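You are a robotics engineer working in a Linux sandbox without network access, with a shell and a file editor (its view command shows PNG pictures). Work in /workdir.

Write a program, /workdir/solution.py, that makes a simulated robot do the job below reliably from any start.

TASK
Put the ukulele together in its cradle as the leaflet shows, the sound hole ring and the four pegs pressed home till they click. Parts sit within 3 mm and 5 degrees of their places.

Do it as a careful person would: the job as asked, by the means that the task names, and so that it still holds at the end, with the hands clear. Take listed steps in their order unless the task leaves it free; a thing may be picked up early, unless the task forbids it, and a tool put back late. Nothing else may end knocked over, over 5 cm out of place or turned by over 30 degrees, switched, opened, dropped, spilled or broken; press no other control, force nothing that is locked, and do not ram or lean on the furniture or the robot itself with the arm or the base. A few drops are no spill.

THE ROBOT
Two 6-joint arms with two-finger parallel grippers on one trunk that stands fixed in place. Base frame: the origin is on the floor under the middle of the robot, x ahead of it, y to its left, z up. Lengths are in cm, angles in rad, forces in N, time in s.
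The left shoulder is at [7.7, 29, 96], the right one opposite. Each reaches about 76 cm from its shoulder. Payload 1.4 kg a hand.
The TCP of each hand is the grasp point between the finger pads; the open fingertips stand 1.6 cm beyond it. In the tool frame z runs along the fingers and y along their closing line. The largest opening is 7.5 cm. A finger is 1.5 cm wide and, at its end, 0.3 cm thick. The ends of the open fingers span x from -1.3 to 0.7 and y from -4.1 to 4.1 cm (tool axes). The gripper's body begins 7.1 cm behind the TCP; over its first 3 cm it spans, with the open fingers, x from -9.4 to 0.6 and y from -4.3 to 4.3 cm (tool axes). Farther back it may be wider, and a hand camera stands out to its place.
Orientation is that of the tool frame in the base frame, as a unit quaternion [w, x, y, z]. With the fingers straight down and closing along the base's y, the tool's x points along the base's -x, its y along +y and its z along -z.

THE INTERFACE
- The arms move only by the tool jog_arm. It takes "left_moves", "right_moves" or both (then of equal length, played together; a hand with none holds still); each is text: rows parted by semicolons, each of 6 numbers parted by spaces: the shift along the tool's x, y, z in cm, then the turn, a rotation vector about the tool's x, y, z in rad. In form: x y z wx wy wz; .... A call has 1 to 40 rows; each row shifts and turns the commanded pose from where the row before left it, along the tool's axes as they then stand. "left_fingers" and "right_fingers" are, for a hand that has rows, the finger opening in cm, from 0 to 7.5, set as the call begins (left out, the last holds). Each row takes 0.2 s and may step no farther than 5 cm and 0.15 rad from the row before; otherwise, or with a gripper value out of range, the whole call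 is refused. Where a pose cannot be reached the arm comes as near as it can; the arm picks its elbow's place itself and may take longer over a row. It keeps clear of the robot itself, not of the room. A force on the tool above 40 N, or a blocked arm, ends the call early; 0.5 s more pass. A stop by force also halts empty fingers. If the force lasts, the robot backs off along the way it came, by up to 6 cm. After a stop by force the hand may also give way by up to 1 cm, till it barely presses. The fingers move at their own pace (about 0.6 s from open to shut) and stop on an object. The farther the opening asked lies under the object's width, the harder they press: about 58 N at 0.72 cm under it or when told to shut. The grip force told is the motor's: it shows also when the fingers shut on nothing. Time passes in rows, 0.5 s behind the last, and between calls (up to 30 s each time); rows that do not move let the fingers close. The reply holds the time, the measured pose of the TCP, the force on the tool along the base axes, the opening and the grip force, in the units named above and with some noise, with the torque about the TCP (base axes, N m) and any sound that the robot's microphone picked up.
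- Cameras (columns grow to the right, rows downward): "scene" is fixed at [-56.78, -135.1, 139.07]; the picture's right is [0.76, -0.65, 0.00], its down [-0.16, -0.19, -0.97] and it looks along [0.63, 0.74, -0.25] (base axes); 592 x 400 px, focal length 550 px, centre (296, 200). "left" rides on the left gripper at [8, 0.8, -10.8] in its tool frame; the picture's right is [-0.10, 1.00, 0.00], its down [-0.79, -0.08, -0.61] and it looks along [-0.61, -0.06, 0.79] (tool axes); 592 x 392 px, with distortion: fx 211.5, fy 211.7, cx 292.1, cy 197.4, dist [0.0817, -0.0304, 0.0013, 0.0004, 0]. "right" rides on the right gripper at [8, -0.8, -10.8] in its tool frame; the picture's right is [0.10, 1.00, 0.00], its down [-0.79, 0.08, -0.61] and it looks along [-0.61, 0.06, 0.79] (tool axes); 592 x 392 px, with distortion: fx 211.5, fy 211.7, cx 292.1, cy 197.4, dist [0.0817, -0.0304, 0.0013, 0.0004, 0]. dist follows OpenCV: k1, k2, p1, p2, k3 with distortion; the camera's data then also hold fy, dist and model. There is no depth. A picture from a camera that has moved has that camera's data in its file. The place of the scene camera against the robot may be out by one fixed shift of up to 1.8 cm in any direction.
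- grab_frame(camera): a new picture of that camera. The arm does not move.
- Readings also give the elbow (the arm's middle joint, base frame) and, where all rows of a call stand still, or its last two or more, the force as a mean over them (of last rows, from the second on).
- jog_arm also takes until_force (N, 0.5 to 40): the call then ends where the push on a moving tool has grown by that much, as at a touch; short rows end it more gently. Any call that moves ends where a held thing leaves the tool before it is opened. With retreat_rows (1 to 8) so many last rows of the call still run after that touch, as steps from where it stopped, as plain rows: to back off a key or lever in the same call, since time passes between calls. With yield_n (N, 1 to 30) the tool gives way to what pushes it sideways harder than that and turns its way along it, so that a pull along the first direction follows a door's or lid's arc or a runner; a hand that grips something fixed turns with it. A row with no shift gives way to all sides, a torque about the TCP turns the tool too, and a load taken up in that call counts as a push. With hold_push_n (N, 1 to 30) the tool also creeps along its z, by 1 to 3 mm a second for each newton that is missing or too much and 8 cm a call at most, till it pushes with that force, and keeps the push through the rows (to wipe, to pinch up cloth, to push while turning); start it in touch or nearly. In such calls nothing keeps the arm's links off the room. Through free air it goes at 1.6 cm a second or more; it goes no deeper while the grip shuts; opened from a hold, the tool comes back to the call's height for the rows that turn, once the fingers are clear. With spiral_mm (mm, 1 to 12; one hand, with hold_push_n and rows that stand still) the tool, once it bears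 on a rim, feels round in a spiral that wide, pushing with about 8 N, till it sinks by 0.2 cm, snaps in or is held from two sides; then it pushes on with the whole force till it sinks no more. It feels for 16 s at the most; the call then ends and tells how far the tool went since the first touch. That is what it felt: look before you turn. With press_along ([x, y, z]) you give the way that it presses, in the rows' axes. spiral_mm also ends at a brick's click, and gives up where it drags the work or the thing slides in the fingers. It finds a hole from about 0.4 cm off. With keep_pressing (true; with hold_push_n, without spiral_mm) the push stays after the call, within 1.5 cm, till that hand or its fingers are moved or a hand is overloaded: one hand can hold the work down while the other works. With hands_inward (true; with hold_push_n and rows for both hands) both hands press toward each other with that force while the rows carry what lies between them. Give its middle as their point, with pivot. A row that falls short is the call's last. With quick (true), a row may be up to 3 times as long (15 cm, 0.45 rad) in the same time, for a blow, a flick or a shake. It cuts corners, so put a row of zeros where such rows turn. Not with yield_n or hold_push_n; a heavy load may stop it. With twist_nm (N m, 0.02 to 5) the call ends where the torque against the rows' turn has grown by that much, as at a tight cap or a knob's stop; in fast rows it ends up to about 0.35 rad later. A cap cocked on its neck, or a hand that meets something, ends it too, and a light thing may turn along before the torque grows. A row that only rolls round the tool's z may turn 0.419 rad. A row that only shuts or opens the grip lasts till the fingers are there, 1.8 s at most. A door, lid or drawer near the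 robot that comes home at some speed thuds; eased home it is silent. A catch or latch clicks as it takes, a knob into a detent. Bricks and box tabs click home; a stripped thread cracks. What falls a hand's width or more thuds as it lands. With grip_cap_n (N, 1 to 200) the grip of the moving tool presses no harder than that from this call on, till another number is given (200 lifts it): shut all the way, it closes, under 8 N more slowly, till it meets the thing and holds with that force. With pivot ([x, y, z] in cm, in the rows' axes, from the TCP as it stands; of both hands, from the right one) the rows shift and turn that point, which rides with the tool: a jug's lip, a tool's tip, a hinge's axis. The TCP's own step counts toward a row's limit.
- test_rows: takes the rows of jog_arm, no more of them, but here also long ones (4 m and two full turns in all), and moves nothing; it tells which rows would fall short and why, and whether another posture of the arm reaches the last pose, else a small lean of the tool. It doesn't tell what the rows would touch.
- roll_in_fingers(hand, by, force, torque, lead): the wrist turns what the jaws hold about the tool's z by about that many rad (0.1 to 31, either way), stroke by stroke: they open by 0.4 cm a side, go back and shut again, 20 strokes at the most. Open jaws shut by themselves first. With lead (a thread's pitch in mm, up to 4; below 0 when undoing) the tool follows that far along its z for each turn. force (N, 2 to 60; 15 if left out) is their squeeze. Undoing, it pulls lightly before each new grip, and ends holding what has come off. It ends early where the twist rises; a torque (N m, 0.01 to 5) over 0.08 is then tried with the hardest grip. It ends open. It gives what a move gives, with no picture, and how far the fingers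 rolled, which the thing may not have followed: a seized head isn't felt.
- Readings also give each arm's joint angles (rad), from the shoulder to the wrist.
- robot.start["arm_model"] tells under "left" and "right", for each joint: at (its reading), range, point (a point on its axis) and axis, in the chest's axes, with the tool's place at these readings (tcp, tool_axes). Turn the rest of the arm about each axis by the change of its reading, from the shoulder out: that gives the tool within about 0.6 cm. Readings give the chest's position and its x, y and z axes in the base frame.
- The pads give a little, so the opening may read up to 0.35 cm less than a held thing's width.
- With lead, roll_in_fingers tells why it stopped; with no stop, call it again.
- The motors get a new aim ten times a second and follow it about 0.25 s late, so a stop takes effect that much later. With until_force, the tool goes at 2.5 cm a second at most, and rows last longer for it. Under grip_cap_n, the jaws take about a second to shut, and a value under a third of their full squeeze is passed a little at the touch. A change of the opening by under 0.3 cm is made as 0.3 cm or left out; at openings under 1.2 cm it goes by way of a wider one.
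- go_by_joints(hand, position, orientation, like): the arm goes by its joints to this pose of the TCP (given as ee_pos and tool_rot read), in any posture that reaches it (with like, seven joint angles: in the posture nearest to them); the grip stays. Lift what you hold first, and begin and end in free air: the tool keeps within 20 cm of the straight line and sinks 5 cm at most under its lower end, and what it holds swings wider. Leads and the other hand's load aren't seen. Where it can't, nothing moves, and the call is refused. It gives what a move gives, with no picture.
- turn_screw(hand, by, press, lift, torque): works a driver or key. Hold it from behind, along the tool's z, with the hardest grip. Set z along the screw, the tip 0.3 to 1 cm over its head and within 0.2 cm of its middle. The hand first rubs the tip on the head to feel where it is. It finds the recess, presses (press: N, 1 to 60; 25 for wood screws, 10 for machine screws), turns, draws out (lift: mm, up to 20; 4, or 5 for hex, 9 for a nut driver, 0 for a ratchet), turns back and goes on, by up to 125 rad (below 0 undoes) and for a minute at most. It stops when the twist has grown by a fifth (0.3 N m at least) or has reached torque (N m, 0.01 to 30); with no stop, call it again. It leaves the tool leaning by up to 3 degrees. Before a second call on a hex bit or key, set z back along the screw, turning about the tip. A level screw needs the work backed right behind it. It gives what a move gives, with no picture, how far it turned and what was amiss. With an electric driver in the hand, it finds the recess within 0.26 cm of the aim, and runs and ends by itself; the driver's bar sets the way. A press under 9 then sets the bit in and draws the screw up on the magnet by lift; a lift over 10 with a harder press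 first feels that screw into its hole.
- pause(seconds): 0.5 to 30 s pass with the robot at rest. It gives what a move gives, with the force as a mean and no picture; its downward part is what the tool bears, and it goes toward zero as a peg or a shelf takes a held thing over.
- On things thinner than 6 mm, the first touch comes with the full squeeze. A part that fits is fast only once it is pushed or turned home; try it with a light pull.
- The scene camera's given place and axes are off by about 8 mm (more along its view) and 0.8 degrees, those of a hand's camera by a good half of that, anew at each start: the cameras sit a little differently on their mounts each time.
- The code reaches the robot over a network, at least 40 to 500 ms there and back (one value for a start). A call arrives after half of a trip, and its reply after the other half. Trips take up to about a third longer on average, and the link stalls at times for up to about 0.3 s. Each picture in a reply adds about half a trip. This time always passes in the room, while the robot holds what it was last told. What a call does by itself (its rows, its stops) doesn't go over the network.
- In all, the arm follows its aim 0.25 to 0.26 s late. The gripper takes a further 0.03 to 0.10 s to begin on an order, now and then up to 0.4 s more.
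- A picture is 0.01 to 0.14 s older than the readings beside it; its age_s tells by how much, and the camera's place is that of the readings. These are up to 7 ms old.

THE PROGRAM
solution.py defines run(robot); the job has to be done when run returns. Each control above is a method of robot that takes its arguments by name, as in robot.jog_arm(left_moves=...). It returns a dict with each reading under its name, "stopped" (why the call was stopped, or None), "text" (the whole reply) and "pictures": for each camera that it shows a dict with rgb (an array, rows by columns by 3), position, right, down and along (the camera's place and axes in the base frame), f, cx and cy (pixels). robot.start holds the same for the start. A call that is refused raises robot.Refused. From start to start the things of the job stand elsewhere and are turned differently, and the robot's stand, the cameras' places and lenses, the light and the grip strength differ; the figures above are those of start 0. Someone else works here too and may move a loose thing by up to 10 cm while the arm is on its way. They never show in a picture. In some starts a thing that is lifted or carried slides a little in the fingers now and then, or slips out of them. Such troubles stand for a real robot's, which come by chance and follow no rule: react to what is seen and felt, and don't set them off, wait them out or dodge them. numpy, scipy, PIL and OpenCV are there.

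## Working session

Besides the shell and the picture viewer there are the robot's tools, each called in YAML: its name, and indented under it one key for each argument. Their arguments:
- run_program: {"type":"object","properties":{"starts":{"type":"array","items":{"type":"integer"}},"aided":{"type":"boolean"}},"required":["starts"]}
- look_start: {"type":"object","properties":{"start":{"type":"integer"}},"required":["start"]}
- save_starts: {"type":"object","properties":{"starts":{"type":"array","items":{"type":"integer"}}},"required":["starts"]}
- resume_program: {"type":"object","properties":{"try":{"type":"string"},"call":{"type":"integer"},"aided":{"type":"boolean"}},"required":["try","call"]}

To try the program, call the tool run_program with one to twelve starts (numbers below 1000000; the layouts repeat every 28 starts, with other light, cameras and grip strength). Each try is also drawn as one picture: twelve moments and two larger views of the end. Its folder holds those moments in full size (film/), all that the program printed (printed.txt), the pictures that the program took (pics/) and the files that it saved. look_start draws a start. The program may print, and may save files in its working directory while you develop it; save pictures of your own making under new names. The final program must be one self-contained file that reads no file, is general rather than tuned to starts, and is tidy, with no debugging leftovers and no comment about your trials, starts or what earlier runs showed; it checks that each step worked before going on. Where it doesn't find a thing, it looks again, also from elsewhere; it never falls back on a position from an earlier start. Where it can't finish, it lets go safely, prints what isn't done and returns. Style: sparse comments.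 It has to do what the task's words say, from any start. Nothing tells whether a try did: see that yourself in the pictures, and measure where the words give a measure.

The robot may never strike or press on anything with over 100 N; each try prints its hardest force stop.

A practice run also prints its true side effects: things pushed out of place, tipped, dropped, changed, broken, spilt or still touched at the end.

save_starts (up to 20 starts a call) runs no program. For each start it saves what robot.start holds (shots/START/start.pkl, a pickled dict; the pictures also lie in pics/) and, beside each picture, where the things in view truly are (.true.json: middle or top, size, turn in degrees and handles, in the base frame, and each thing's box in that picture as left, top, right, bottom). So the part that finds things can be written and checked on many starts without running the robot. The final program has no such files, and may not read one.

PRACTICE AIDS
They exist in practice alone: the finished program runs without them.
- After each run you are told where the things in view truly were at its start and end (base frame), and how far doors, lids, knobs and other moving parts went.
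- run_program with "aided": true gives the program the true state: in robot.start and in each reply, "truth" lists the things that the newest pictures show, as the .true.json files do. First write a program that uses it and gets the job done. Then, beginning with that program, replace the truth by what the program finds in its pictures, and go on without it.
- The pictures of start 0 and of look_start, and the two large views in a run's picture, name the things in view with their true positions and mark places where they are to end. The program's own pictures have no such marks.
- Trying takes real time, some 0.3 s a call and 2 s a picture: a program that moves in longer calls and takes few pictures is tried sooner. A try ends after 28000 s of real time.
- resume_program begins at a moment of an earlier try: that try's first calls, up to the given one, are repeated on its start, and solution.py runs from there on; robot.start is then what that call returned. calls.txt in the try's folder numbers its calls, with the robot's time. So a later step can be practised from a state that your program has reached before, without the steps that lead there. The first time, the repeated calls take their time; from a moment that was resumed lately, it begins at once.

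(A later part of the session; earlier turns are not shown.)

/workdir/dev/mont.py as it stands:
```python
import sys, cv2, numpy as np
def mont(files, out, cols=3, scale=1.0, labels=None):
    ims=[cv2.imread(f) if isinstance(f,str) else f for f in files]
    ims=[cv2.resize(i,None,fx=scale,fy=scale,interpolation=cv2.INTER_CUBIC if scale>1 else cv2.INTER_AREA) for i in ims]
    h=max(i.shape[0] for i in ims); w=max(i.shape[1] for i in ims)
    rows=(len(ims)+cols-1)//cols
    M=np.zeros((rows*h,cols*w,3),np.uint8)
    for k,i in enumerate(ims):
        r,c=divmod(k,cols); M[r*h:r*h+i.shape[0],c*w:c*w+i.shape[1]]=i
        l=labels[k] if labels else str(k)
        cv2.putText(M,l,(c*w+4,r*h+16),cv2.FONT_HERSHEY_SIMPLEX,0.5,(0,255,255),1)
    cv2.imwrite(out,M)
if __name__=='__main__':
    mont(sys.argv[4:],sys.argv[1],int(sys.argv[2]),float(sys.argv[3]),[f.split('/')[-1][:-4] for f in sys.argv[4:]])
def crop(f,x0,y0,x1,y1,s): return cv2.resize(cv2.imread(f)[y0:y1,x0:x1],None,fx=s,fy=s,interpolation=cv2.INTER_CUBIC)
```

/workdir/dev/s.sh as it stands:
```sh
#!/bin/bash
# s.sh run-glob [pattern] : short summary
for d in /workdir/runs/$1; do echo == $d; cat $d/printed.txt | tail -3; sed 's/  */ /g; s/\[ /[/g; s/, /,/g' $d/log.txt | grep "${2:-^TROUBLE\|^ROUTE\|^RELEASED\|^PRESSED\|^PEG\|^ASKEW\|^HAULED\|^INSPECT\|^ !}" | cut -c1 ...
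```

```bash
cd /workdir/dev; ./s.sh '045_start*' 'TROUBLE\|ROUTE\|CHECKPOINT\|HAUL\|^insert\|PEG\|ASKEW\|^ *!' 190
```

```text
== /workdir/runs/045_start12
The ukulele is put together.
CHECKPOINT 1 done 0 call 13 pics 5 t 63
HAUL left -7.94 4.89 [-3.50 20.50 0.25] 45.00
HAUL right -13.50 5.20 [1.50 -27.00 2.60] 40.00
HAULED [10.77 2.79] 5.74 [-48.64 -5.72 -75.19] T[47.0,1.3,78.0] y-96.0 t0 T[27.5,-29.1,77.2] y-95.0 t0
HAULED [10.77 2.79] 5.74 [-43.62 -4.61 -75.12] T[47.0,1.3,78.0] y-96.0 t0 T[27.5,-29.1,77.2] y-95.0 t0
HAUL spare (np.float64(-8.0),np.float64(-13.5)) 0.16
CHECKPOINT 2 done 0 call 84 pics 9 t 200
ROUTE bridge 2.74 right lean/tilt [-15.00 0.00] [-0.31 0.00 1.78] [-5.37 -20.03 0.50] [-13.00 -6.99 0.00]
CHECKPOINT 3 done 0 call 126 pics 14 t 244
ROUTE neck 1.44 left lean/tilt [-37.50 0.00] [0.00 -1.38 0.36] [-16.39 -32.32 2.33] True
insert neck 0 True 0.48 [0.11 -0.25 0.00] T[44.6,-24.8,79.3] y-96.0 t0 T[44.6,-24.8,79.3] y-96.0 t0
CHECKPOINT 4 done 1 call 210 pics 22 t 358
ROUTE fretboard 0.72 left lean/tilt [-45.00 0.00] [0.00 -6.86 1.62] [-18.05 11.92 1.13] True
insert fretboard 0 False 0.07 [-0.02 0.12 -0.00] T[45.3,-17.9,80.8] y-96.0 t0 T[44.6,-24.8,78.7] y-96.0 t0
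insert fretboard 1 True 0.15 [0.04 0.14 0.00] T[45.3,-17.9,80.8] y-96.0 t0 T[44.5,-24.8,78.7] y-96.0 t0
CHECKPOINT 5 done 2 call 303 pics 31 t 476
ROUTE nut 2.62 left lean/tilt [0.00 0.00] [-0.04 0.00 2.33] [-3.91 20.90 1.29] [-17.00 -1.00 0.00]
ROUTE nut 0.00 right lean/tilt [0.00 0.00] [-0.04 0.00 2.33] [-17.11 -0.73 0.55] True
insert nut 0 True 0.15 [0.26 -0.04 -0.00] T[44.2,-28.5,81.0] y-96.0 t1 T[44.5,-24.7,78.7] y-96.0 t0
CHECKPOINT 6 done 3 call 421 pics 45 t 647
ROUTE ring 0.05 left lean/tilt [7.50 0.00] [0.00 0.05 1.29] [-10.98 20.52 0.56] True
insert ring 0 False 1.00 [-0.65 0.80 -0.00] T[46.0,-1.4,81.3] y-28.0 t7 T[44.6,-24.7,78.7] y-95.0 t0
insert ring 1 False 0.84 [-0.04 0.15 -0.00] T[46.5,-1.9,81.0] y-31.0 t1 T[44.6,-24.7,78.7] y-95.0 t0
insert ring 2 False 0.60 [0.09 0.04 0.00] T[46.7,-2.1,80.9] y-27.0 t1 T[44.7,-24.7,78.7] y-95.0 t0
insert ring 3 False 0.81 [0.21 0.82 -0.00] T[46.8,-1.3,81.0] y-31.0 t6 T[44.7,-24.7,78.7] y-95.0 t0
TROUBLE fill the ring does not go in
ROUTE ring 0.04 left lean/tilt [7.50 0.00] [-0.05 -0.01 1.29] [-16.99 11.07 0.54] True
insert ring 0 True 0.49 [0.03 0.12 -0.00] T[46.7,-2.0,80.9] y-133.0 t1 T[44.7,-24.7,78.7] y-95.0 t0
 ! heard: snap
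CHECKPOINT 7 done 4 call 845 pics 62 t 1364
ROUTE bridge 0.10 left lean/tilt [-7.50 0.00] [-0.21 0.00 1.75] [-13.13 -6.77 0.47] True
insert bridge 0 True -0.13 [0.09 0.01 0.00] T[47.5,6.7,81.0] y-95.0 t2 T[44.7,-24.7,78.7] y-95.0 t0
CHECKPOINT 8 done 5 call 907 pics 69 t 1464
ROUTE saddle 0.02 left lean/tilt [-7.50 0.00] [-0.17 0.00 2.25] [4.95 23.28 0.57] True
insert saddle 0 False 0.29 [0.53 -0.39 0.00] T[47.9,5.7,81.9] y-96.0 t1 T[44.7,-24.7,78.7] y-95.0 t0
insert saddle 1 False 0.40 [-0.52 0.10 -0.00] T[46.9,6.3,81.9] y-96.0 t2 T[44.7,-24.7,78.7] y-95.0 t0
insert saddle 2 True 0.04 [-0.02 -0.12 -0.00] T[47.4,6.1,81.6] y-96.0 t1 T[44.7,-24.7,78.7] y-95.0 t0
CHECKPOINT 9 done 6 call 1112 pics 78 t 1865
ROUTE peg 0.73 right lean/tilt [0.00 0.00] [-6.43 0.00 1.20] [-6.61 -47.97 1.58] True
insert peg 0 0 2.91 0.29 [-0.00 -0.01 -0.15] [-2.91 0.05 -0.07 1.47] T[40.0,-31.1,79.5] y-95.0 t89 T[45.0,-24.6,78.6] y-94.0 t0
 ! heard: snap
PEG True T[42.6,-31.3,79.4] y-95.0 t92 T[44.8,-24.6,78.6] y-95.0 t1
CHECKPOINT 10 done 7 call 1186 pics 87 t 1986
ROUTE peg 0.38 right lean/tilt [7.50 0.00] [-6.32 0.00 1.27] [-2.39 -47.94 1.66] True
insert peg 0 0 2.94 0.45 [-0.00 0.06 -0.22] [-2.94 0.10 -0.10 1.97] T[39.6,-35.3,79.4] y-95.0 t89 T[45.0,-24.7,78.6] y-94.0 t1
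 ! heard: snap
PEG True T[42.1,-35.5,79.5] y-95.0 t91 T[44.8,-24.7,78.6] y-95.0 t1
CHECKPOINT 11 done 8 call 1262 pics 96 t 2113
ROUTE peg 0.02 right lean/tilt [-7.50 0.00] [-6.09 0.00 1.27] [1.81 -47.93 1.66] True
insert peg 0 0 2.92 0.03 [-0.00 -0.01 -0.01] [-2.92 -0.09 0.07 2.14] T[47.6,-34.0,79.6] y85.0 t89 T[44.2,-24.6,78.7] y-97.0 t0
 ! heard: snap
PEG True T[41.5,-35.4,79.6] y-96.0 t89 T[44.3,-24.6,78.7] y-96.0 t1
CHECKPOINT 12 done 9 call 1341 pics 105 t 2228
ROUTE peg 0.00 right lean/tilt [0.00 0.00] [-6.17 0.00 1.20] [5.89 -47.91 1.66] True
insert peg 0 0 2.93 0.11 [-0.00 -0.02 0.06] [-2.93 -0.08 0.06 1.46] T[41.3,-35.5,79.6] y-97.0 t90 T[44.3,-24.7,78.7] y-97.0 t0
 ! heard: snap
PEG True T[41.6,-35.5,79.6] y-96.0 t89 T[44.3,-24.7,78.7] y-96.0 t1
CHECKPOINT 13 done 10 call 1409 pics 114 t 2347
ASKEW [0.06 0.15 -0.01 -0.06 0.16 0.29] [-0.05 0.00 0.00 0.01 -0.00 -0.41] T[44.3,-24.7,78.7] y-96.0 t0 T[44.3,-24.7,78.7] y-96.0 t0
CHECKPOINT 14 done 10 call 1411 pics 115 t 2354
CHECKPOINT 15 done 10 call 1428 pics 123 t 2393
HAUL left 8.72 4.39 [-3.50 20.50 0.25] 45.00
HAUL right 15.33 3.39 [-2.00 -45.62 0.25] 45.00
 ! stopped in row 2 (right hand): the arm was blocked; the commanded pose is now the measured one
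TROUBLE finish the right arm was stopped: stopped in row 2 (right hand): the arm was blocked; the commanded pose is now the measured one
HAUL left 8.80 4.39 [-3.50 20.50 0.25] 45.00
HAUL right 14.19 3.39 [-2.00 -45.62 0.25] 45.00
HAULED [-0.41 1.18] 0.03 [-57.15 -1.93 -74.87] T[58.2,1.9,78.0] y-90.0 t0 T[58.2,-24.2,78.7] y-90.0 t0
HAULED [-0.41 1.18] 0.03 [-57.60 -1.79 -74.94] T[58.2,1.9,78.0] y-90.0 t0 T[58.2,-24.2,78.7] y-90.0 t0
ASKEW [0.11 0.17 -0.00 0.22 -0.14 0.46] [-0.03 -0.02 -0.00 0.00 -0.06 -0.28] T[58.2,-24.2,78.7] y-90.0 t0 T[58.2,-24.2,78.7] y-90.0 t0
ASKEW [0.04 0.14 -0.03 0.23 0.17 -0.24] [0.01 -0.00 0.00 0.00 -0.03 -0.40] T[57.9,-24.2,78.7] y-91.0 t0 T[57.9,-24.2,78.7] y-91.0 t0
CHECKPOINT 16 done 10 call 1588 pics 132 t 2741
CHECKPOINT 17 done 10 call 1591 pics 132 t 2746
== /workdir/runs/045_start22
Checking the work so far, since the peg was not found
The ukulele is put together.
CHECKPOINT 1 done 0 call 18 pics 7 t 85
ROUTE neck 3.26 left lean/tilt [-15.00 0.00] [0.00 -1.57 0.40] [-22.78 -29.78 0.65] [-13.00 16.04 4.43]
HAUL left -13.94 4.89 [-3.50 20.50 0.25] 45.00
HAUL right -20.00 5.45 [1.50 -27.00 2.60] 40.00
HAULED [17.18 4.88] 7.51 [-52.44 -16.78 -74.65] T[50.5,10.6,78.0] y-97.0 t0 T[38.1,14.2,76.2] y-97.0 t5
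HAULED [17.18 4.88] 7.51 [-44.16 -15.69 -75.00] T[50.5,10.6,78.0] y-97.0 t0 T[38.1,14.2,76.2] y-97.0 t5
HAUL spare (np.float64(-14.0),np.float64(-20.0)) 0.16
CHECKPOINT 2 done 0 call 158 pics 16 t 322
CHECKPOINT 3 done 0 call 197 pics 32 t 402
ROUTE neck 0.30 left lean/tilt [-30.00 0.00] [0.00 -1.43 0.40] [-12.83 1.92 1.47] True
insert neck 0 False 4.48 [0.81 -0.05 -0.00] T[48.0,-15.3,82.7] y-97.0 t3 T[48.0,-15.3,82.7] y-97.0 t3
insert neck 1 True -0.08 [0.14 -0.16 -0.00] T[47.1,-15.3,78.8] y-97.0 t1 T[47.1,-15.3,78.8] y-97.0 t1
CHECKPOINT 4 done 1 call 311 pics 39 t 563
ROUTE fretboard 0.91 left lean/tilt [-37.50 0.00] [0.00 -6.97 1.70] [-17.96 12.06 1.16] True
insert fretboard 0 True -0.02 [0.01 0.10 0.00] T[48.0,-8.5,80.8] y-97.0 t2 T[47.1,-15.4,78.7] y-97.0 t0
CHECKPOINT 5 done 2 call 379 pics 46 t 663
ROUTE nut 2.62 left lean/tilt [0.00 0.00] [-0.04 0.00 2.33] [-3.49 20.51 1.30] [-15.00 -7.00 0.00]
ROUTE nut 0.00 right lean/tilt [0.00 0.00] [-0.04 0.00 2.33] [-15.18 -6.79 0.55] True
insert nut 0 False 0.21 [0.22 -0.49 -0.00] T[46.8,-19.5,81.0] y-97.0 t0 T[47.2,-15.2,78.6] y-97.0 t0
insert nut 1 True 0.33 [0.35 -0.12 -0.00] T[46.8,-19.1,81.2] y-97.0 t0 T[47.1,-15.1,78.6] y-97.0 t0
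CHECKPOINT 6 done 3 call 548 pics 62 t 929
ROUTE ring 0.02 left lean/tilt [-7.50 0.00] [0.00 -0.27 1.29] [-3.11 28.16 -0.01] True
insert ring 0 True 0.39 [-0.10 -0.15 0.00] T[49.9,7.3,80.8] y-169.0 t1 T[47.1,-15.2,78.7] y-97.0 t0
 ! heard: snap
CHECKPOINT 7 done 4 call 626 pics 69 t 1046
ROUTE bridge 0.67 left lean/tilt [-7.50 0.00] [-0.21 0.00 1.75] [-11.68 -0.47 0.51] True
insert bridge 0 True -0.03 [-0.00 -0.07 -0.00] T[51.1,15.9,81.0] y-98.0 t1 T[47.3,-15.2,78.7] y-96.0 t0
CHECKPOINT 8 done 5 call 696 pics 76 t 1160
ROUTE saddle 0.75 left lean/tilt [-7.50 0.00] [0.17 0.00 2.25] [8.71 21.15 0.59] True
insert saddle 0 True 0.16 [0.06 0.02 -0.00] T[51.1,15.4,81.5] y82.0 t2 T[47.3,-15.2,78.7] y-96.0 t0
CHECKPOINT 9 done 6 call 759 pics 83 t 1252
ROUTE peg 0.15 right lean/tilt [0.00 0.00] [-6.43 0.00 1.20] [-6.54 -47.97 1.61] True
insert peg 0 0 2.80 0.13 [0.00 -0.01 -0.06] [-2.80 0.03 0.01 1.30] T[42.6,-21.6,79.7] y-96.0 t88 T[47.7,-15.2,78.7] y-96.0 t0
 ! heard: snap
PEG True T[44.9,-21.8,79.4] y-97.0 t92 T[47.4,-15.2,78.6] y-97.0 t1
CHECKPOINT 10 done 7 call 836 pics 92 t 1376
ROUTE peg 0.00 right lean/tilt [0.00 0.00] [-6.43 0.00 1.20] [-2.34 -47.96 1.62] True
insert peg 0 0 2.90 0.18 [0.00 -0.01 -0.19] [-2.90 0.06 -0.12 1.50] T[42.0,-25.8,79.6] y-97.0 t89 T[47.7,-15.3,78.7] y-96.0 t0
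 ! heard: snap
PEG True T[44.6,-26.1,79.5] y-96.0 t91 T[47.5,-15.3,78.6] y-97.0 t1
CHECKPOINT 11 done 8 call 911 pics 101 t 1499
ROUTE peg 0.02 right lean/tilt [-7.50 0.00] [-6.09 0.00 1.27] [1.81 -47.85 1.63] True
insert peg 0 0 2.88 0.09 [0.00 -0.00 0.07] [-2.87 -0.09 0.16 2.05] T[43.9,-26.0,79.5] y-98.0 t90 T[47.1,-15.3,78.7] y-98.0 t0
 ! heard: snap
PEG True T[44.5,-26.1,79.6] y-97.0 t89 T[47.4,-15.3,78.7] y-97.0 t1
CHECKPOINT 12 done 9 call 992 pics 110 t 1636
ROUTE peg 0.02 right lean/tilt [-7.50 0.00] [-6.09 0.00 1.27] [6.00 -47.89 1.64] True
insert peg 0 0 3.15 0.46 [0.00 -0.04 0.16] [-3.15 -0.02 0.26 2.05] T[43.9,-26.0,79.6] y-98.0 t90 T[47.0,-15.3,78.7] y-98.0 t0
PEG False T[43.8,-26.1,79.4] y-98.0 t90 T[46.9,-15.4,78.6] y-98.0 t0
TROUBLE fill the peg is not where it was
TROUBLE fill the peg was not found
TROUBLE fill the peg was not found
TROUBLE fill the peg was not found
CHECKPOINT 13 done 9 call 1388 pics 256 t 2676
CHECKPOINT 14 done 9 call 1406 pics 264 t 2715
ROUTE peg 0.37 right lean/tilt [-15.00 0.00] [-5.99 0.00 1.30] [5.22 -39.23 1.28] True
TROUBLE fill a pose is out of reach of the right arm
ROUTE peg 2.11 right lean/tilt [-37.50 0.00] [-5.73 0.00 1.26] [4.86 -39.29 2.45] True
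insert peg 0 0 2.84 0.10 [-0.00 -0.01 0.05] [-2.84 -0.06 -0.00 1.43] T[43.3,-26.0,79.5] y-99.0 t90 T[46.6,-15.4,78.7] y-99.0 t0
 ! heard: snap
PEG True T[43.6,-26.1,79.6] y-98.0 t89 T[46.8,-15.4,78.7] y-98.0 t1
CHECKPOINT 15 done 10 call 1535 pics 297 t 3012
ASKEW [0.08 0.21 -0.01 -0.14 0.18 -0.10] [0.06 -0.10 0.00 0.00 -0.05 -0.77] T[46.8,-15.4,78.7] y-98.0 t0 T[46.8,-15.4,78.7] y-98.0 t0
CHECKPOINT 16 done 10 call 1537 pics 298 t 3018
CHECKPOINT 17 done 10 call 1554 pics 306 t 3058
HAUL left 14.50 4.39 [-3.50 20.50 0.25] 45.00
HAUL right 23.15 3.39 [-2.00 -45.62 0.25] 45.00
 ! stopped in row 2 (right hand): the arm was blocked; the commanded pose is now the measured one
TROUBLE finish the right arm was stopped: stopped in row 2 (right hand): the arm was blocked; the commanded pose is now the measured one
HAUL left 10.09 4.39 [-3.50 20.50 0.25] 45.00
HAUL right 8.12 3.39 [-6.20 -45.62 0.25] 45.00
HAULED [-0.41 1.98] -0.76 [-68.11 -10.72 -74.73] T[68.5,11.2,78.0] y-90.0 t0 T[68.6,-14.9,78.7] y-90.0 t0
HAULED [-0.41 1.98] -0.76 [-68.41 -10.35 -75.15] T[68.5,11.2,78.0] y-90.0 t0 T[68.6,-14.9,78.7] y-90.0 t0
ASKEW [0.10 0.19 -0.01 -0.03 -0.00 0.12] [0.09 -0.14 -0.00 0.01 -0.07 -0.80] T[68.6,-14.9,78.7] y-90.0 t0 T[68.6,-14.9,78.7] y-90.0 t0
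CHECKPOINT 18 done 10 call 1710 pics 313 t 3447
CHECKPOINT 19 done 10 call 1713 pics 313 t 3451
```

View /workdir/runs/045_start22/film.png

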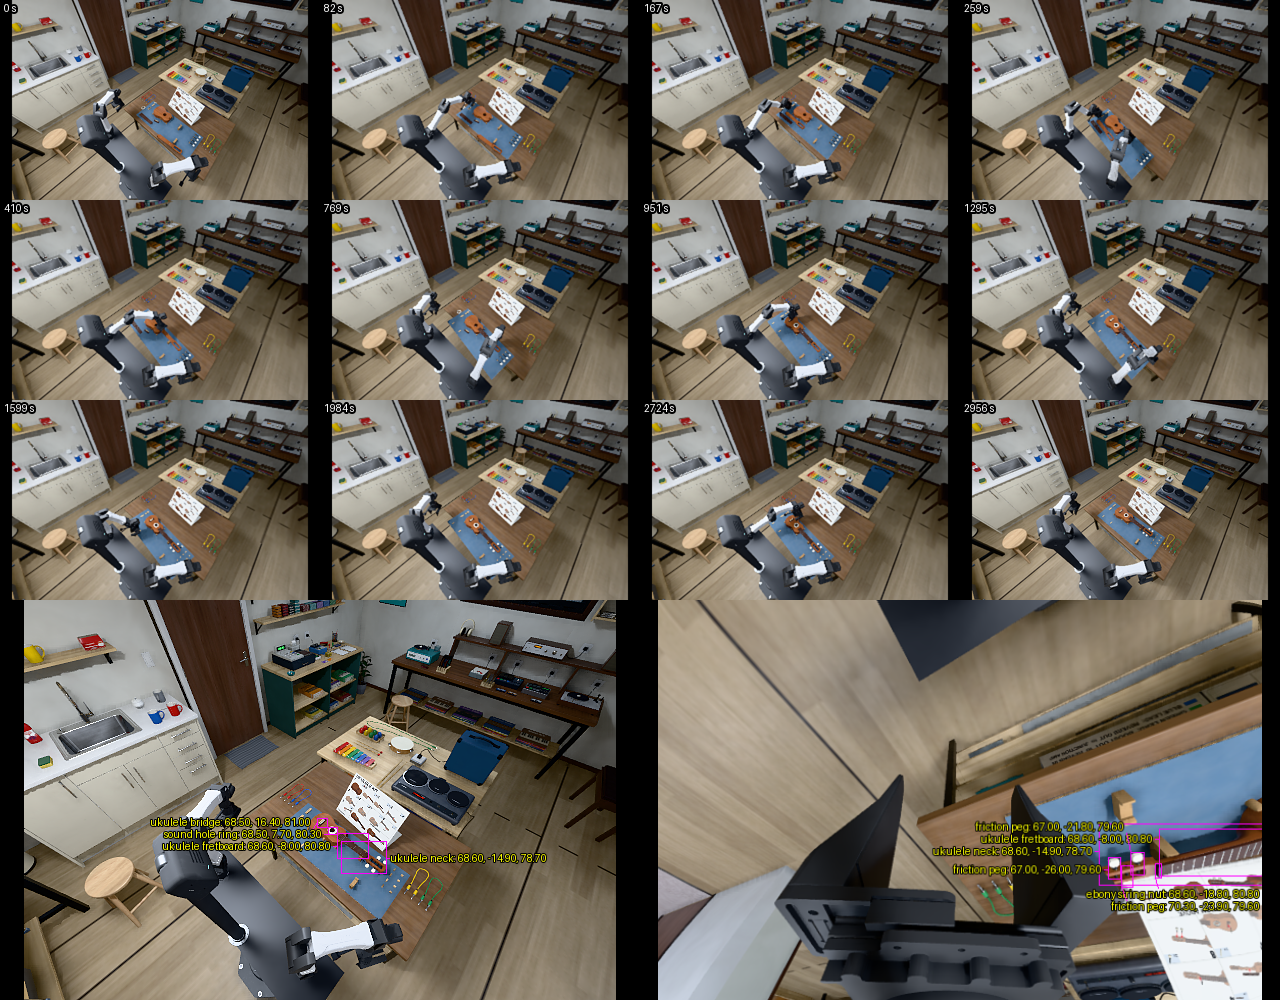

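```bash
cd /workdir/runs/045_start22; n=$(grep -n 'insert peg 0 0 3.15' log.txt | cut -d: -f1); sed -n "$((n-22)),$((n+75))p" log.txt | cut -c1-210
```

```text
  settle 6 0.11
  adv 3.51 0 0.00 [ 0.00 -0.10 -0.06] [  4.09 -39.52   4.74] [ 0.01 -0.09  0.12] T[53.2, -29.3, 79.7] y83.0 t88 T[47.4, -15.3, 78.7] y-97.0 t0
  adv 3.70 0.25 0.45 [-0.00  0.01  0.00] [  4.29 -39.41   4.80] [-0.12 -0.87  0.03] T[53.3, -29.2, 79.8] y83.0 t88 T[47.4, -15.3, 78.7] y-97.0 t0
  adv 3.47 0.50 0.46 [-0.00 -0.00  0.51] [  4.05 -39.43   5.31] [-0.04 -0.15  0.01] T[53.1, -29.2, 80.4] y83.0 t88 T[47.4, -15.3, 78.7] y-97.0 t0
  adv 3.14 0.75 0.38 [ 0.00  0.01 -0.29] [  3.72 -39.42   4.51] [ 0.17  0.19 -0.14] T[52.8, -29.2, 79.4] y83.0 t89 T[47.4, -15.3, 78.7] y-97.0 t0
  adv 2.80 0.25 0.29 [ 0.00  0.01 -0.22] [  3.38 -39.42   4.58] [ 0.10  0.20 -0.17] T[52.5, -29.1, 79.5] y83.0 t89 T[47.4, -15.3, 78.7] y-97.0 t0
  adv 2.59 0.25 0.33 [-0.00  0.05 -0.01] [  3.17 -39.39   4.79] [0.06 0.08 0.12] T[52.3, -29.1, 79.7] y83.0 t88 T[47.4, -15.3, 78.7] y-97.0 t0
  adv 2.27 0.25 0.27 [-0.00  0.03  0.01] [  2.86 -39.41   4.80] [-0.02  0.06  0.11] T[51.9, -29.1, 79.7] y83.0 t88 T[47.4, -15.3, 78.7] y-97.0 t0
  adv 2.07 0.25 0.31 [ 0.00 -0.01  0.02] [  2.65 -39.46   4.82] [-0.07 -0.08 -0.05] T[51.7, -29.1, 79.8] y83.0 t88 T[47.4, -15.3, 78.7] y-97.0 t0
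  adv 1.86 0.25 0.35 [ 0.00 -0.05 -0.07] [  2.44 -39.50   4.72] [-0.06 -0.19 -0.05] T[51.5, -29.1, 79.7] y83.0 t88 T[47.4, -15.3, 78.7] y-97.0 t0
  adv 1.65 0.25 0.40 [ 0.00 -0.02 -0.03] [  2.24 -39.48   4.76] [-0.06 -0.09  0.10] T[51.3, -29.1, 79.7] y83.0 t88 T[47.4, -15.3, 78.7] y-97.0 t0
  adv 1.38 0.25 0.37 [ 0.00 -0.02 -0.06] [  1.96 -39.48   4.73] [-0.05 -0.10  0.05] T[51.1, -29.0, 79.7] y83.0 t88 T[47.4, -15.3, 78.7] y-97.0 t0
  adv 1.27 0.25 0.52 [ 0.00 -0.03 -0.03] [  1.86 -39.49   4.76] [-0.08 -0.27  0.04] T[51.0, -29.0, 79.7] y83.0 t88 T[47.3, -15.3, 78.7] y-97.0 t0
  adv 1.08 0.50 0.57 [ 0.00 -0.02 -0.04] [  1.66 -39.48   4.76] [ 0.20 -0.15 -0.13] T[50.8, -29.0, 79.7] y83.0 t88 T[47.3, -15.3, 78.7] y-97.0 t0
  adv 0.85 0.25 0.60 [-0.00  0.01  0.02] [  1.44 -39.46   4.82] [ 0.08  0.25 -0.14] T[50.6, -29.0, 79.7] y83.0 t89 T[47.2, -15.3, 78.7] y-97.0 t1
  adv 0.47 0.25 0.47 [ 0.00 -0.00 -0.04] [  1.06 -39.48   4.75] [-0.03  0.29 -0.14] T[44.0, -26.0, 79.5] y-98.0 t90 T[47.1, -15.3, 78.7] y-98.0 t0
  adv 0.27 0.25 0.51 [ 0.00 -0.01 -0.03] [  0.85 -39.49   4.76] [ 0.04 -0.06  0.15] T[43.9, -26.0, 79.6] y-98.0 t90 T[47.1, -15.3, 78.7] y-98.0 t0
  adv 0.06 0.25 0.56 [ 0.00 -0.02 -0.06] [  0.65 -39.50   4.73] [-0.01 -0.31  0.07] T[43.7, -26.0, 79.6] y-98.0 t90 T[47.0, -15.3, 78.7] y-98.0 t0
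  adv -0.21 0.15 0.44 [ 0.00 -0.01  0.02] [  0.38 -39.50   4.80] [0.02 0.11 0.08] T[43.5, -26.0, 79.6] y-99.0 t90 T[46.8, -15.3, 78.7] y-99.0 t0
look right 0.84 [-0.15  0.06 -0.06  0.90 -0.27  0.26] neck 0.84 348 peg 0.82 64
  held [ 0.01 -0.01  0.01  0.01 -0.03 -0.04] [  4.63 -39.34   4.91] [-1.15  1.04] T[43.9, -26.0, 79.6] y-98.0 t90 T[47.0, -15.3, 78.7] y-98.0 t0
  snap 122
insert peg 0 0 3.15 0.46 [ 0.00 -0.04  0.16] [-3.15 -0.02  0.26  2.05] T[43.9, -26.0, 79.6] y-98.0 t90 T[47.0, -15.3, 78.7] y-98.0 t0
  press r 0.31 0.98 [0.00 0.04 0.00] [-0.01  0.10  0.16] T[43.8, -26.0, 79.5] y-98.0 t90 T[47.0, -15.3, 78.7] y-98.0 t0
  press r 0.71 0.81 [0.00 0.02 0.10] [ 0.05 -0.45  0.16] T[43.7, -26.0, 79.5] y-98.0 t90 T[47.0, -15.3, 78.7] y-98.0 t0
  press r 0.58 0.20 [ 0.00 -0.07  0.07] [-0.11  0.71  0.16] T[43.2, -25.9, 79.6] y-99.0 t90 T[46.6, -15.3, 78.7] y-99.0 t0
  press r 1.12 0.16 [ 0.00 -0.05  0.17] [-0.09 -0.39  0.04] T[43.2, -25.9, 79.6] y-99.0 t90 T[46.6, -15.3, 78.7] y-99.0 t0
  press r 1.60 0.07 [ 0.00 -0.02  0.19] [ 0.06 -0.41  0.18] T[43.2, -25.9, 79.6] y-99.0 t90 T[46.6, -15.3, 78.7] y-99.0 t0
  press r 2.04 -0.06 [ 0.00 -0.05  0.19] [ 0.04 -0.36  0.18] T[43.1, -25.9, 79.6] y-99.0 t90 T[46.5, -15.3, 78.7] y-99.0 t0
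look right 0.83 [ 0.05  0.05  0.03  0.21 -0.10  0.12] neck 0.83 385 peg 0.86 65
  held [-0.00 -0.01  0.01  0.01 -0.04 -0.15] [  3.70 -39.37   4.97] [-1.16  0.02] T[43.4, -25.9, 79.7] y-99.0 t90 T[46.7, -15.3, 78.8] y-99.0 t0
  snap 123
wobble 1.50 2.72 [ 0.00 -0.04  0.18] T[43.4, -25.9, 79.7] y-99.0 t90 T[46.7, -15.3, 78.8] y-99.0 t0
RELEASED peg False T[43.4, -26.0, 79.6] y-99.0 t90 T[46.7, -15.3, 78.7] y-99.0 t0
look right 0.83 [-0.01  0.04 -0.05 -0.07  0.26  0.01] neck 0.85 361 peg 0.86 60
  snap 124
SQUEEZE 0.48 right [-1.00 15.00  0.00] 6.70
travel right (np.int64(4), 0, 0) [  4.78 -40.72   9.18]
look right 0.83 [-0.09  0.10  0.02 -0.71 -0.02 -0.24] neck 0.84 264 peg 0.95 69
  snap 125
look right 0.82 [ 0.10  0.06 -0.06 -0.37 -0.00 -0.23] neck 0.81 291 peg 0.97 74
  snap 126
SQUEEZE at [-3.40  0.03 -0.57  7.22] T[43.4, -26.0, 79.6] y-99.0 t90 T[46.7, -15.3, 78.7] y-99.0 t0
  settle 0 1.26
  settle 1 0.20
  settle 0 1.17
  settle 1 0.29
  settle 2 0.14
  settle 3 0.29
  settle 4 0.13
  settle 0 0.74
  settle 1 0.12
  settle 2 0.11
  settle 3 0.06
  squeeze0 0.58 [[-0.04 -0.02  0.03]
 [-0.04 -0.03  0.03]] T[43.2, -25.9, 79.4] y-99.0 t90 T[46.6, -15.3, 78.6] y-99.0 t1
  squeeze 6.40 0.00 0 [-0.03  0.02  0.08 -0.03  0.09  0.04] T[43.5, -26.0, 79.3] y-98.0 t90 T[46.7, -15.3, 78.7] y-98.0 t2
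  squeeze 5.89 0.00 0 [-0.02  0.00  0.05 -1.01  0.08 -0.44] T[43.6, -26.0, 79.3] y-98.0 t90 T[46.7, -15.3, 78.7] y-98.0 t1
  squeeze 5.38 0.00 0 [ 0.00  0.05  0.03 -1.34  0.10 -0.52] T[43.6, -26.1, 79.3] y-98.0 t90 T[46.8, -15.3, 78.7] y-98.0 t1
  squeeze 4.88 0.30 0 [ 0.05 -0.12 -0.13 -0.97  0.12 -0.32] T[43.7, -26.1, 79.5] y-98.0 t90 T[46.8, -15.3, 78.7] y-98.0 t0
  squeeze 4.37 0.10 0 [ 0.05 -0.02 -0.12 -1.23  0.14 -0.56] T[43.7, -26.1, 79.5] y-98.0 t90 T[46.8, -15.4, 78.6] y-98.0 t0
  squeeze 3.86 0.10 0 [ 0.05  0.06 -0.11 -1.79  0.18 -0.72] T[43.7, -26.1, 79.4] y-98.0 t90 T[46.8, -15.4, 78.6] y-98.0 t0
  squeeze 3.39 0.10 0 [ 0.06  0.14 -0.11 -2.85  0.19 -0.95] T[43.8, -26.1, 79.4] y-98.0 t90 T[46.9, -15.4, 78.6] y-98.0 t0
PEG False T[43.8, -26.1, 79.4] y-98.0 t90 T[46.9, -15.4, 78.6] y-98.0 t0
RELEASED peg False T[43.7, -26.1, 79.6] y-98.0 t90 T[46.9, -15.4, 78.7] y-98.0 t0
look right 0.76 [-0.04  0.00  0.11  0.11  0.08  0.18] neck 0.76 249 peg 0.23 52
  refit peg 0.40 -0.19 0.93
  snap 127
TROUBLE fill the peg is not where it was
find peg 0.84 [  4.76 -39.45   1.04]
travel right (np.int64(4), 0, 0) [  8.47 -37.51   9.77]
look right 0.79 [ 0.22  0.02 -0.08 -0.41  0.93  0.00] neck 0.88 200
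  snap 128
find peg 0.18 None
travel right (np.int64(4), 0, 0) [  2.74 -39.06  14.55]
look right 0.75 [-0.03  0.02  0.05 -0.11 -0.06 -0.05] neck 0.70 312
  snap 129
find peg 0.02 None
travel right (np.int64(4), 0, 0) [  6.36 -47.21   7.29]
look right 0.86 [-0.15  0.03  0.02 -0.08 -0.23 -0.19] neck 0.89 269
  snap 130
find peg 0.64 [  4.79 -37.75   0.33]
travel right (np.int64(4), 0, 0) [  6.02 -36.79   9.29]
look right 0.79 [ 0.13 -0.09  0.09  0.30  0.41  0.14] neck 0.84 343
  snap 131
find peg 0.35 None
travel right (np.int64(4), 0, 0) [ -1.08 -47.08   8.44]
look right 0.81 [-0.21  0.13 -0.08 -0.51 -0.27 -0.15] neck 0.84 338
  snap 132
find peg 0.67 [  2.98 -39.91   0.29]
travel right (np.int64(4), 0, 0) [  5.87 -39.17   9.87]
look right 0.79 [ 0.13  0.09 -0.19  0.79  0.03  0.32] neck 0.77 355
  snap 133
find peg 0.17 None
travel right (np.int64(4), 0, 0) [  0.11 -39.32  11.73]
look right 0.78 [-0.10 -0.07 -0.00 -0.22 -0.18 -0.05] neck 0.76 280
  snap 134
find peg 0.03 None
```

```bash
cd /workdir/runs/; for r in 045_start22 045_start12; do n=$(grep -n 'the arm was blocked' $r/log.txt | head -1| cut -d: -f1); sed -n "$((n-26)),$((n+3))p" $r/log.txt | cut -c1-170; done
```

```text
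  press r 1.56 23.12 [ 0.00 -0.04 -0.12] [-0.16  1.27  0.03] T[46.9, -15.4, 78.7] y-98.0 t0
  press r 3.08 23.09 [ 0.00 -0.07 -0.05] [-0.24  1.23 -0.05] T[46.9, -15.4, 78.7] y-98.0 t0
  press r 4.55 23.01 [ 0.00 -0.04  0.00] [-0.16  1.29  0.03] T[46.9, -15.4, 78.7] y-98.0 t0
  press r 6.04 22.95 [ 0.00 -0.03  0.03] [-0.16  1.22  0.03] T[46.9, -15.4, 78.7] y-98.0 t0
  press r 7.56 22.91 [ 0.00 -0.06  0.07] [-0.15  1.34 -0.13] T[46.9, -15.4, 78.7] y-98.0 t0
  press r 8.35 22.31 [0.00 0.02 0.12] [-0.10  1.22  0.24] T[47.3, -15.4, 78.7] y-98.0 t0
  press r 8.93 21.56 [0.00 0.11 0.07] [-0.11  0.79  0.80] T[47.9, -15.3, 78.7] y-97.0 t0
  press r 9.31 20.64 [0.00 0.21 0.09] [-0.12  0.73  1.36] T[48.5, -15.2, 78.7] y-96.0 t0
  press r 9.76 19.78 [0.00 0.28 0.09] [-0.19  0.57  1.85] T[49.1, -15.1, 78.7] y-95.0 t0
  press r 10.27 18.96 [0.00 0.35 0.10] [-0.25  0.35  2.37] T[49.7, -15.0, 78.7] y-95.0 t0
  press r 10.58 17.99 [-0.00  0.49  0.09] [-0.29  0.04  3.11] T[50.4, -15.0, 78.7] y-94.0 t0
  press r 10.54 16.76 [0.00 0.68 0.11] [-0.19 -0.03  4.03] T[51.3, -14.9, 78.7] y-93.0 t0
  press r 10.63 15.63 [0.00 0.81 0.06] [-0.15 -0.11  4.64] T[52.1, -14.8, 78.7] y-92.0 t0
  press l 1.52 14.41 [-0.00  0.57 -0.12] [-0.74  1.86  4.66] T[52.1, -14.8, 78.7] y-92.0 t0
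  press r 10.81 14.56 [0.00 0.96 0.07] [-0.12 -0.47  5.03] T[52.9, -14.7, 78.7] y-91.0 t0
  press l 2.74 14.14 [ 0.00  0.56 -0.07] [-1.04  1.67  5.08] T[52.9, -14.8, 78.7] y-91.0 t0
  press r 10.67 13.26 [0.00 1.13 0.07] [-0.08 -0.61  5.37] T[53.9, -14.7, 78.7] y-90.0 t0
  press l 3.67 13.63 [-0.00  0.61 -0.07] [-1.44  1.46  5.53] T[54.0, -14.7, 78.7] y-90.0 t0
  press r 10.72 12.10 [0.00 1.24 0.05] [-0.00 -0.46  5.52] T[54.9, -14.7, 78.7] y-90.0 t0
  press l 4.44 13.01 [-0.00  0.63 -0.03] [-1.77  0.90  5.87] T[55.0, -14.7, 78.7] y-90.0 t0
  press r 10.72 10.90 [0.00 1.35 0.06] [ 0.09 -0.20  5.66] T[55.9, -14.7, 78.7] y-89.0 t0
  press l 4.60 11.93 [0.00 0.62 0.03] [-1.93  0.14  5.80] T[56.2, -14.9, 78.7] y-90.0 t0
  press r 10.84 9.78 [0.00 1.37 0.04] [-0.07 -0.27  5.85] T[57.0, -14.8, 78.7] y-89.0 t0
  press l 4.80 10.88 [-0.00  0.62  0.01] [-1.85  0.02  5.82] T[57.3, -15.0, 78.7] y-90.0 t0
  press r 10.95 8.66 [0.00 1.41 0.05] [-0.03 -0.25  5.89] T[58.0, -15.0, 78.7] y-89.0 t0
  press l 4.94 9.78 [0.00 0.64 0.01] [-1.46  0.13  5.79] T[58.4, -15.1, 78.7] y-90.0 t0
    ! stopped in row 2 (right hand): the arm was blocked; the commanded pose is now the measured one
TROUBLE finish the right arm was stopped: stopped in row 2 (right hand): the arm was blocked; the commanded pose is now the measured one
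HAUL left 10.09 4.39 [-3.50 20.50  0.25] 45.00
HAUL right 8.12 3.39 [ -6.20 -45.62   0.25] 45.00
  settle 0 0.19
  settle 1 0.14
  settle 2 0.05
gripped board 1.60 1.66 [-0.01  0.01 -0.03 -0.10 -0.05 -0.42]
travel right (np.int64(4), 0, 6) [ -4.75 -45.62   3.85]
look right 0.86 [ 0.08 -0.18  0.25  0.20 -0.05  0.46] neck 0.82 143
  snap 139
  settle 0 0.37
  settle 1 0.09
  settle 2 0.14
  settle 3 0.19
  settle 4 0.04
  adv 1.62 0 0.00 [-0.01  0.04 -0.01] [ -2.94 -45.58   2.01] [-0.25 -0.09 -0.23] T[44.3, -24.7, 78.7] y-96.0 t0
  adv 1.18 0.45 0.01 [-0.14 -0.06 -0.14] [ -2.76 -45.68   1.57] [-0.24  0.10 -0.06] T[44.3, -24.7, 78.7] y-96.0 t0
  adv 0.80 0.45 0.08 [ 0.01 -0.02  0.01] [ -2.34 -45.64   1.45] [-0.29  0.03 -0.09] T[44.3, -24.7, 78.7] y-96.0 t0
  adv 0.34 0.45 0.07 [0.02 0.06 0.02] [ -2.00 -45.56   1.13] [ 0.06 -0.14  0.03] T[44.3, -24.7, 78.7] y-96.0 t0
  adv -0.06 0.34 0.01 [-0.04  0.02 -0.04] [ -1.78 -45.60   0.80] [0.04 0.00 0.09] T[44.3, -24.7, 78.7] y-96.0 t0
  settle 0 0.09
  settle 1 0.08
gripped board 0.84 0.78 [ 0.04  0.05  0.03 -0.17  0.00 -0.41]
  press r 1.65 15.29 [ 0.00 -0.01 -0.10] [ 0.35  1.32 -0.21] T[44.3, -24.7, 78.7] y-96.0 t0
  press r 3.25 15.23 [ 0.00  0.03 -0.06] [ 0.49  1.53 -0.09] T[44.3, -24.7, 78.7] y-96.0 t0
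  press r 4.86 15.19 [ 0.00  0.07 -0.01] [0.54 1.43 0.00] T[44.3, -24.7, 78.7] y-96.0 t0
  press r 6.43 15.11 [0.00 0.09 0.04] [ 0.62  1.44 -0.13] T[44.3, -24.7, 78.7] y-96.0 t0
  press r 8.03 15.06 [0.00 0.09 0.07] [ 0.62  1.43 -0.10] T[44.3, -24.7, 78.7] y-96.0 t0
  press r 9.60 14.99 [0.00 0.13 0.09] [0.63 1.29 0.02] T[44.3, -24.7, 78.7] y-96.0 t0
    ! stopped in row 2 (right hand): the arm was blocked; the commanded pose is now the measured one
TROUBLE finish the right arm was stopped: stopped in row 2 (right hand): the arm was blocked; the commanded pose is now the measured one
HAUL left 8.80 4.39 [-3.50 20.50  0.25] 45.00
HAUL right 14.19 3.39 [ -2.00 -45.62   0.25] 45.00
```

```bash
cd /workdir/runs/; r=045_start12; n=$(grep -n 'the arm was blocked' $r/log.txt | head -1| cut -d: -f1); sed -n "$((n+3)),\$p" $r/log.txt | grep 'press \|gripped' | cut -c1-120 | head -24;  r=045_start22; n=$(grep -n 'the arm was blocked' $r/log.txt | head -1| cut -d: -f1); sed -n "$((n+3)),\$p" $r/log.txt | grep 'press \|gripped' | cut -c1-120 | head -20; grep -n -B2 -A1 'blocked' 045_start12/calls.txt | cut -c1-300; sed -n 1465,1468p 045_start12/calls.txt | cut -c1-400
```

```text
gripped board 1.60 1.66 [ 0.08  0.04 -0.02 -0.30  0.09 -0.46]
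gripped board 0.84 0.78 [ 0.08 -0.04 -0.05  0.11  0.10  0.08]
  press r 1.68 14.16 [ 0.00  0.03 -0.11] [0.21 1.05 0.01] T[45.2, -24.5, 78.7] y-95.0 t0
  press r 3.26 14.09 [ 0.00  0.09 -0.02] [0.23 1.00 0.15] T[45.2, -24.5, 78.7] y-95.0 t0
  press r 4.87 14.03 [ 0.00  0.11 -0.00] [0.31 1.13 0.21] T[45.2, -24.5, 78.7] y-95.0 t0
  press r 6.47 13.97 [0.00 0.13 0.05] [0.31 1.05 0.17] T[45.2, -24.5, 78.7] y-95.0 t0
  press r 8.07 13.91 [0.00 0.15 0.08] [0.19 1.00 0.20] T[45.2, -24.5, 78.7] y-95.0 t0
  press r 8.75 13.19 [0.00 0.26 0.17] [-0.12  0.68  0.66] T[45.7, -24.4, 78.7] y-94.0 t0
  press r 9.03 12.18 [0.00 0.45 0.12] [-0.14  0.45  1.38] T[46.4, -24.2, 78.7] y-93.0 t0
  press r 9.23 11.13 [0.00 0.67 0.13] [-0.27  0.40  2.18] T[47.2, -24.0, 78.7] y-92.0 t0
  press r 9.56 10.16 [0.00 0.83 0.11] [-0.15  0.30  2.79] T[47.9, -23.9, 78.7] y-92.0 t0
  press l 1.30 8.58 [-0.00  0.51 -0.09] [0.09 0.96 2.30] T[47.9, -23.9, 78.7] y-92.0 t0
  press r 9.83 9.15 [0.00 0.90 0.09] [-0.18 -0.05  3.25] T[48.7, -23.8, 78.7] y-91.0 t0
  press l 2.52 8.31 [ 0.00  0.59 -0.03] [0.01 0.95 2.87] T[48.7, -23.8, 78.7] y-91.0 t0
  press r 9.71 7.87 [0.00 1.01 0.11] [-0.21 -0.22  3.88] T[49.7, -23.8, 78.7] y-90.0 t0
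  press l 3.68 7.99 [ 0.00  0.65 -0.01] [-0.20  1.01  3.39] T[49.7, -23.8, 78.7] y-90.0 t0
  press r 9.66 6.63 [0.00 1.06 0.10] [-0.24 -0.49  4.36] T[50.7, -23.7, 78.7] y-89.0 t0
  press l 4.65 7.53 [0.00 0.66 0.02] [-0.43  0.85  3.75] T[50.7, -23.7, 78.7] y-89.0 t0
  press r 9.71 5.47 [0.00 1.15 0.12] [-0.27 -0.57  4.66] T[51.6, -23.7, 78.7] y-89.0 t0
  press l 4.64 6.32 [0.00 0.72 0.08] [-0.50 -0.50  4.00] T[51.9, -23.8, 78.7] y-89.0 t0
  press r 9.58 4.18 [0.00 1.18 0.13] [-0.25 -0.78  4.88] T[52.8, -23.7, 78.7] y-89.0 t0
  press l 4.88 5.30 [0.00 0.78 0.03] [-0.52 -0.24  4.12] T[53.1, -23.7, 78.7] y-89.0 t0
  press r 9.83 3.15 [0.00 1.25 0.08] [-0.08 -0.45  4.90] T[53.9, -23.7, 78.7] y-89.0 t0
  press l 5.11 4.27 [ 0.00  0.83 -0.01] [-0.67 -0.06  4.23] T[54.2, -23.8, 78.7] y-89.0 t0
gripped board 1.60 1.68 [-0.01 -0.03 -0.03  0.20 -0.03 -0.02]
gripped board 0.84 0.82 [-0.03  0.03  0.01 -0.05 -0.01  0.19]
  press l 1.61 10.06 [ 0.00  0.01 -0.04] [-0.15  2.45  0.20] T[59.3, -15.1, 78.7] y-89.0 t0
  press r 1.61 8.06 [ 0.00 -0.03 -0.09] [-0.14  2.07 -0.11] T[59.3, -15.1, 78.7] y-89.0 t0
  press l 3.08 9.97 [-0.00  0.03  0.00] [-0.12  2.33  0.24] T[59.3, -15.1, 78.7] y-89.0 t0
  press r 3.18 8.00 [ 0.00 -0.02  0.00] [-0.07  2.00 -0.18] T[59.3, -15.1, 78.7] y-89.0 t0
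  press l 4.60 9.91 [-0.00  0.01  0.04] [-0.16  2.26  0.20] T[59.3, -15.1, 78.7] y-89.0 t0
  press r 4.77 7.96 [0.00 0.01 0.05] [ 0.00  1.97 -0.10] T[59.3, -15.1, 78.7] y-89.0 t0
  press l 6.13 9.85 [0.00 0.03 0.11] [-0.12  2.15  0.24] T[59.3, -15.1, 78.7] y-89.0 t0
  press r 6.34 7.89 [0.00 0.02 0.11] [-0.03  1.81 -0.08] T[59.3, -15.1, 78.7] y-89.0 t0
  press l 7.47 9.66 [-0.00  0.02  0.12] [-0.08  1.99  0.12] T[59.4, -15.1, 78.7] y-89.0 t0
  press r 7.87 7.80 [0.00 0.02 0.16] [-0.12  1.65 -0.09] T[59.4, -15.1, 78.7] y-89.0 t0
  press l 8.34 9.11 [-0.00 -0.07  0.17] [-0.24  1.63 -0.20] T[59.6, -15.2, 78.7] y-89.0 t0
  press r 8.87 7.32 [0.00 0.01 0.21] [-0.10  1.12 -0.28] T[59.9, -15.2, 78.7] y-89.0 t0
  press l 8.70 8.17 [-0.00 -0.04  0.15] [-0.03  1.07 -0.40] T[60.3, -15.2, 78.7] y-90.0 t0
  press r 8.96 6.18 [ 0.00 -0.01  0.20] [-0.20 -0.02 -0.33] T[61.0, -15.1, 78.7] y-89.0 t0
  press l 8.86 7.09 [-0.00 -0.05  0.14] [-0.12  0.36 -0.33] T[61.4, -15.2, 78.7] y-90.0 t0
  press r 8.88 4.93 [ 0.00 -0.00  0.19] [-0.11 -0.73 -0.06] T[62.2, -15.0, 78.7] y-89.0 t0
  press l 8.54 5.66 [-0.00 -0.07  0.16] [-0.15 -0.13 -0.37] T[62.8, -15.2, 78.7] y-90.0 t0
  press r 8.60 3.53 [-0.00  0.10  0.23] [-0.19 -1.13 -0.13] T[63.6, -14.9, 78.7] y-89.0 t0
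1465 1868.2 s jog_arm
1466 1869.2 s jog_arm
1467 1870.2 s jog_arm
1468 1871.2 s jog_arm
```

```bash
cd /workdir/dev; python mont.py /tmp/m.jpg 2 .62 ../runs/045_start22/o12{3,4,5,6,7,8}.jpg
```

```text
(no output)
```

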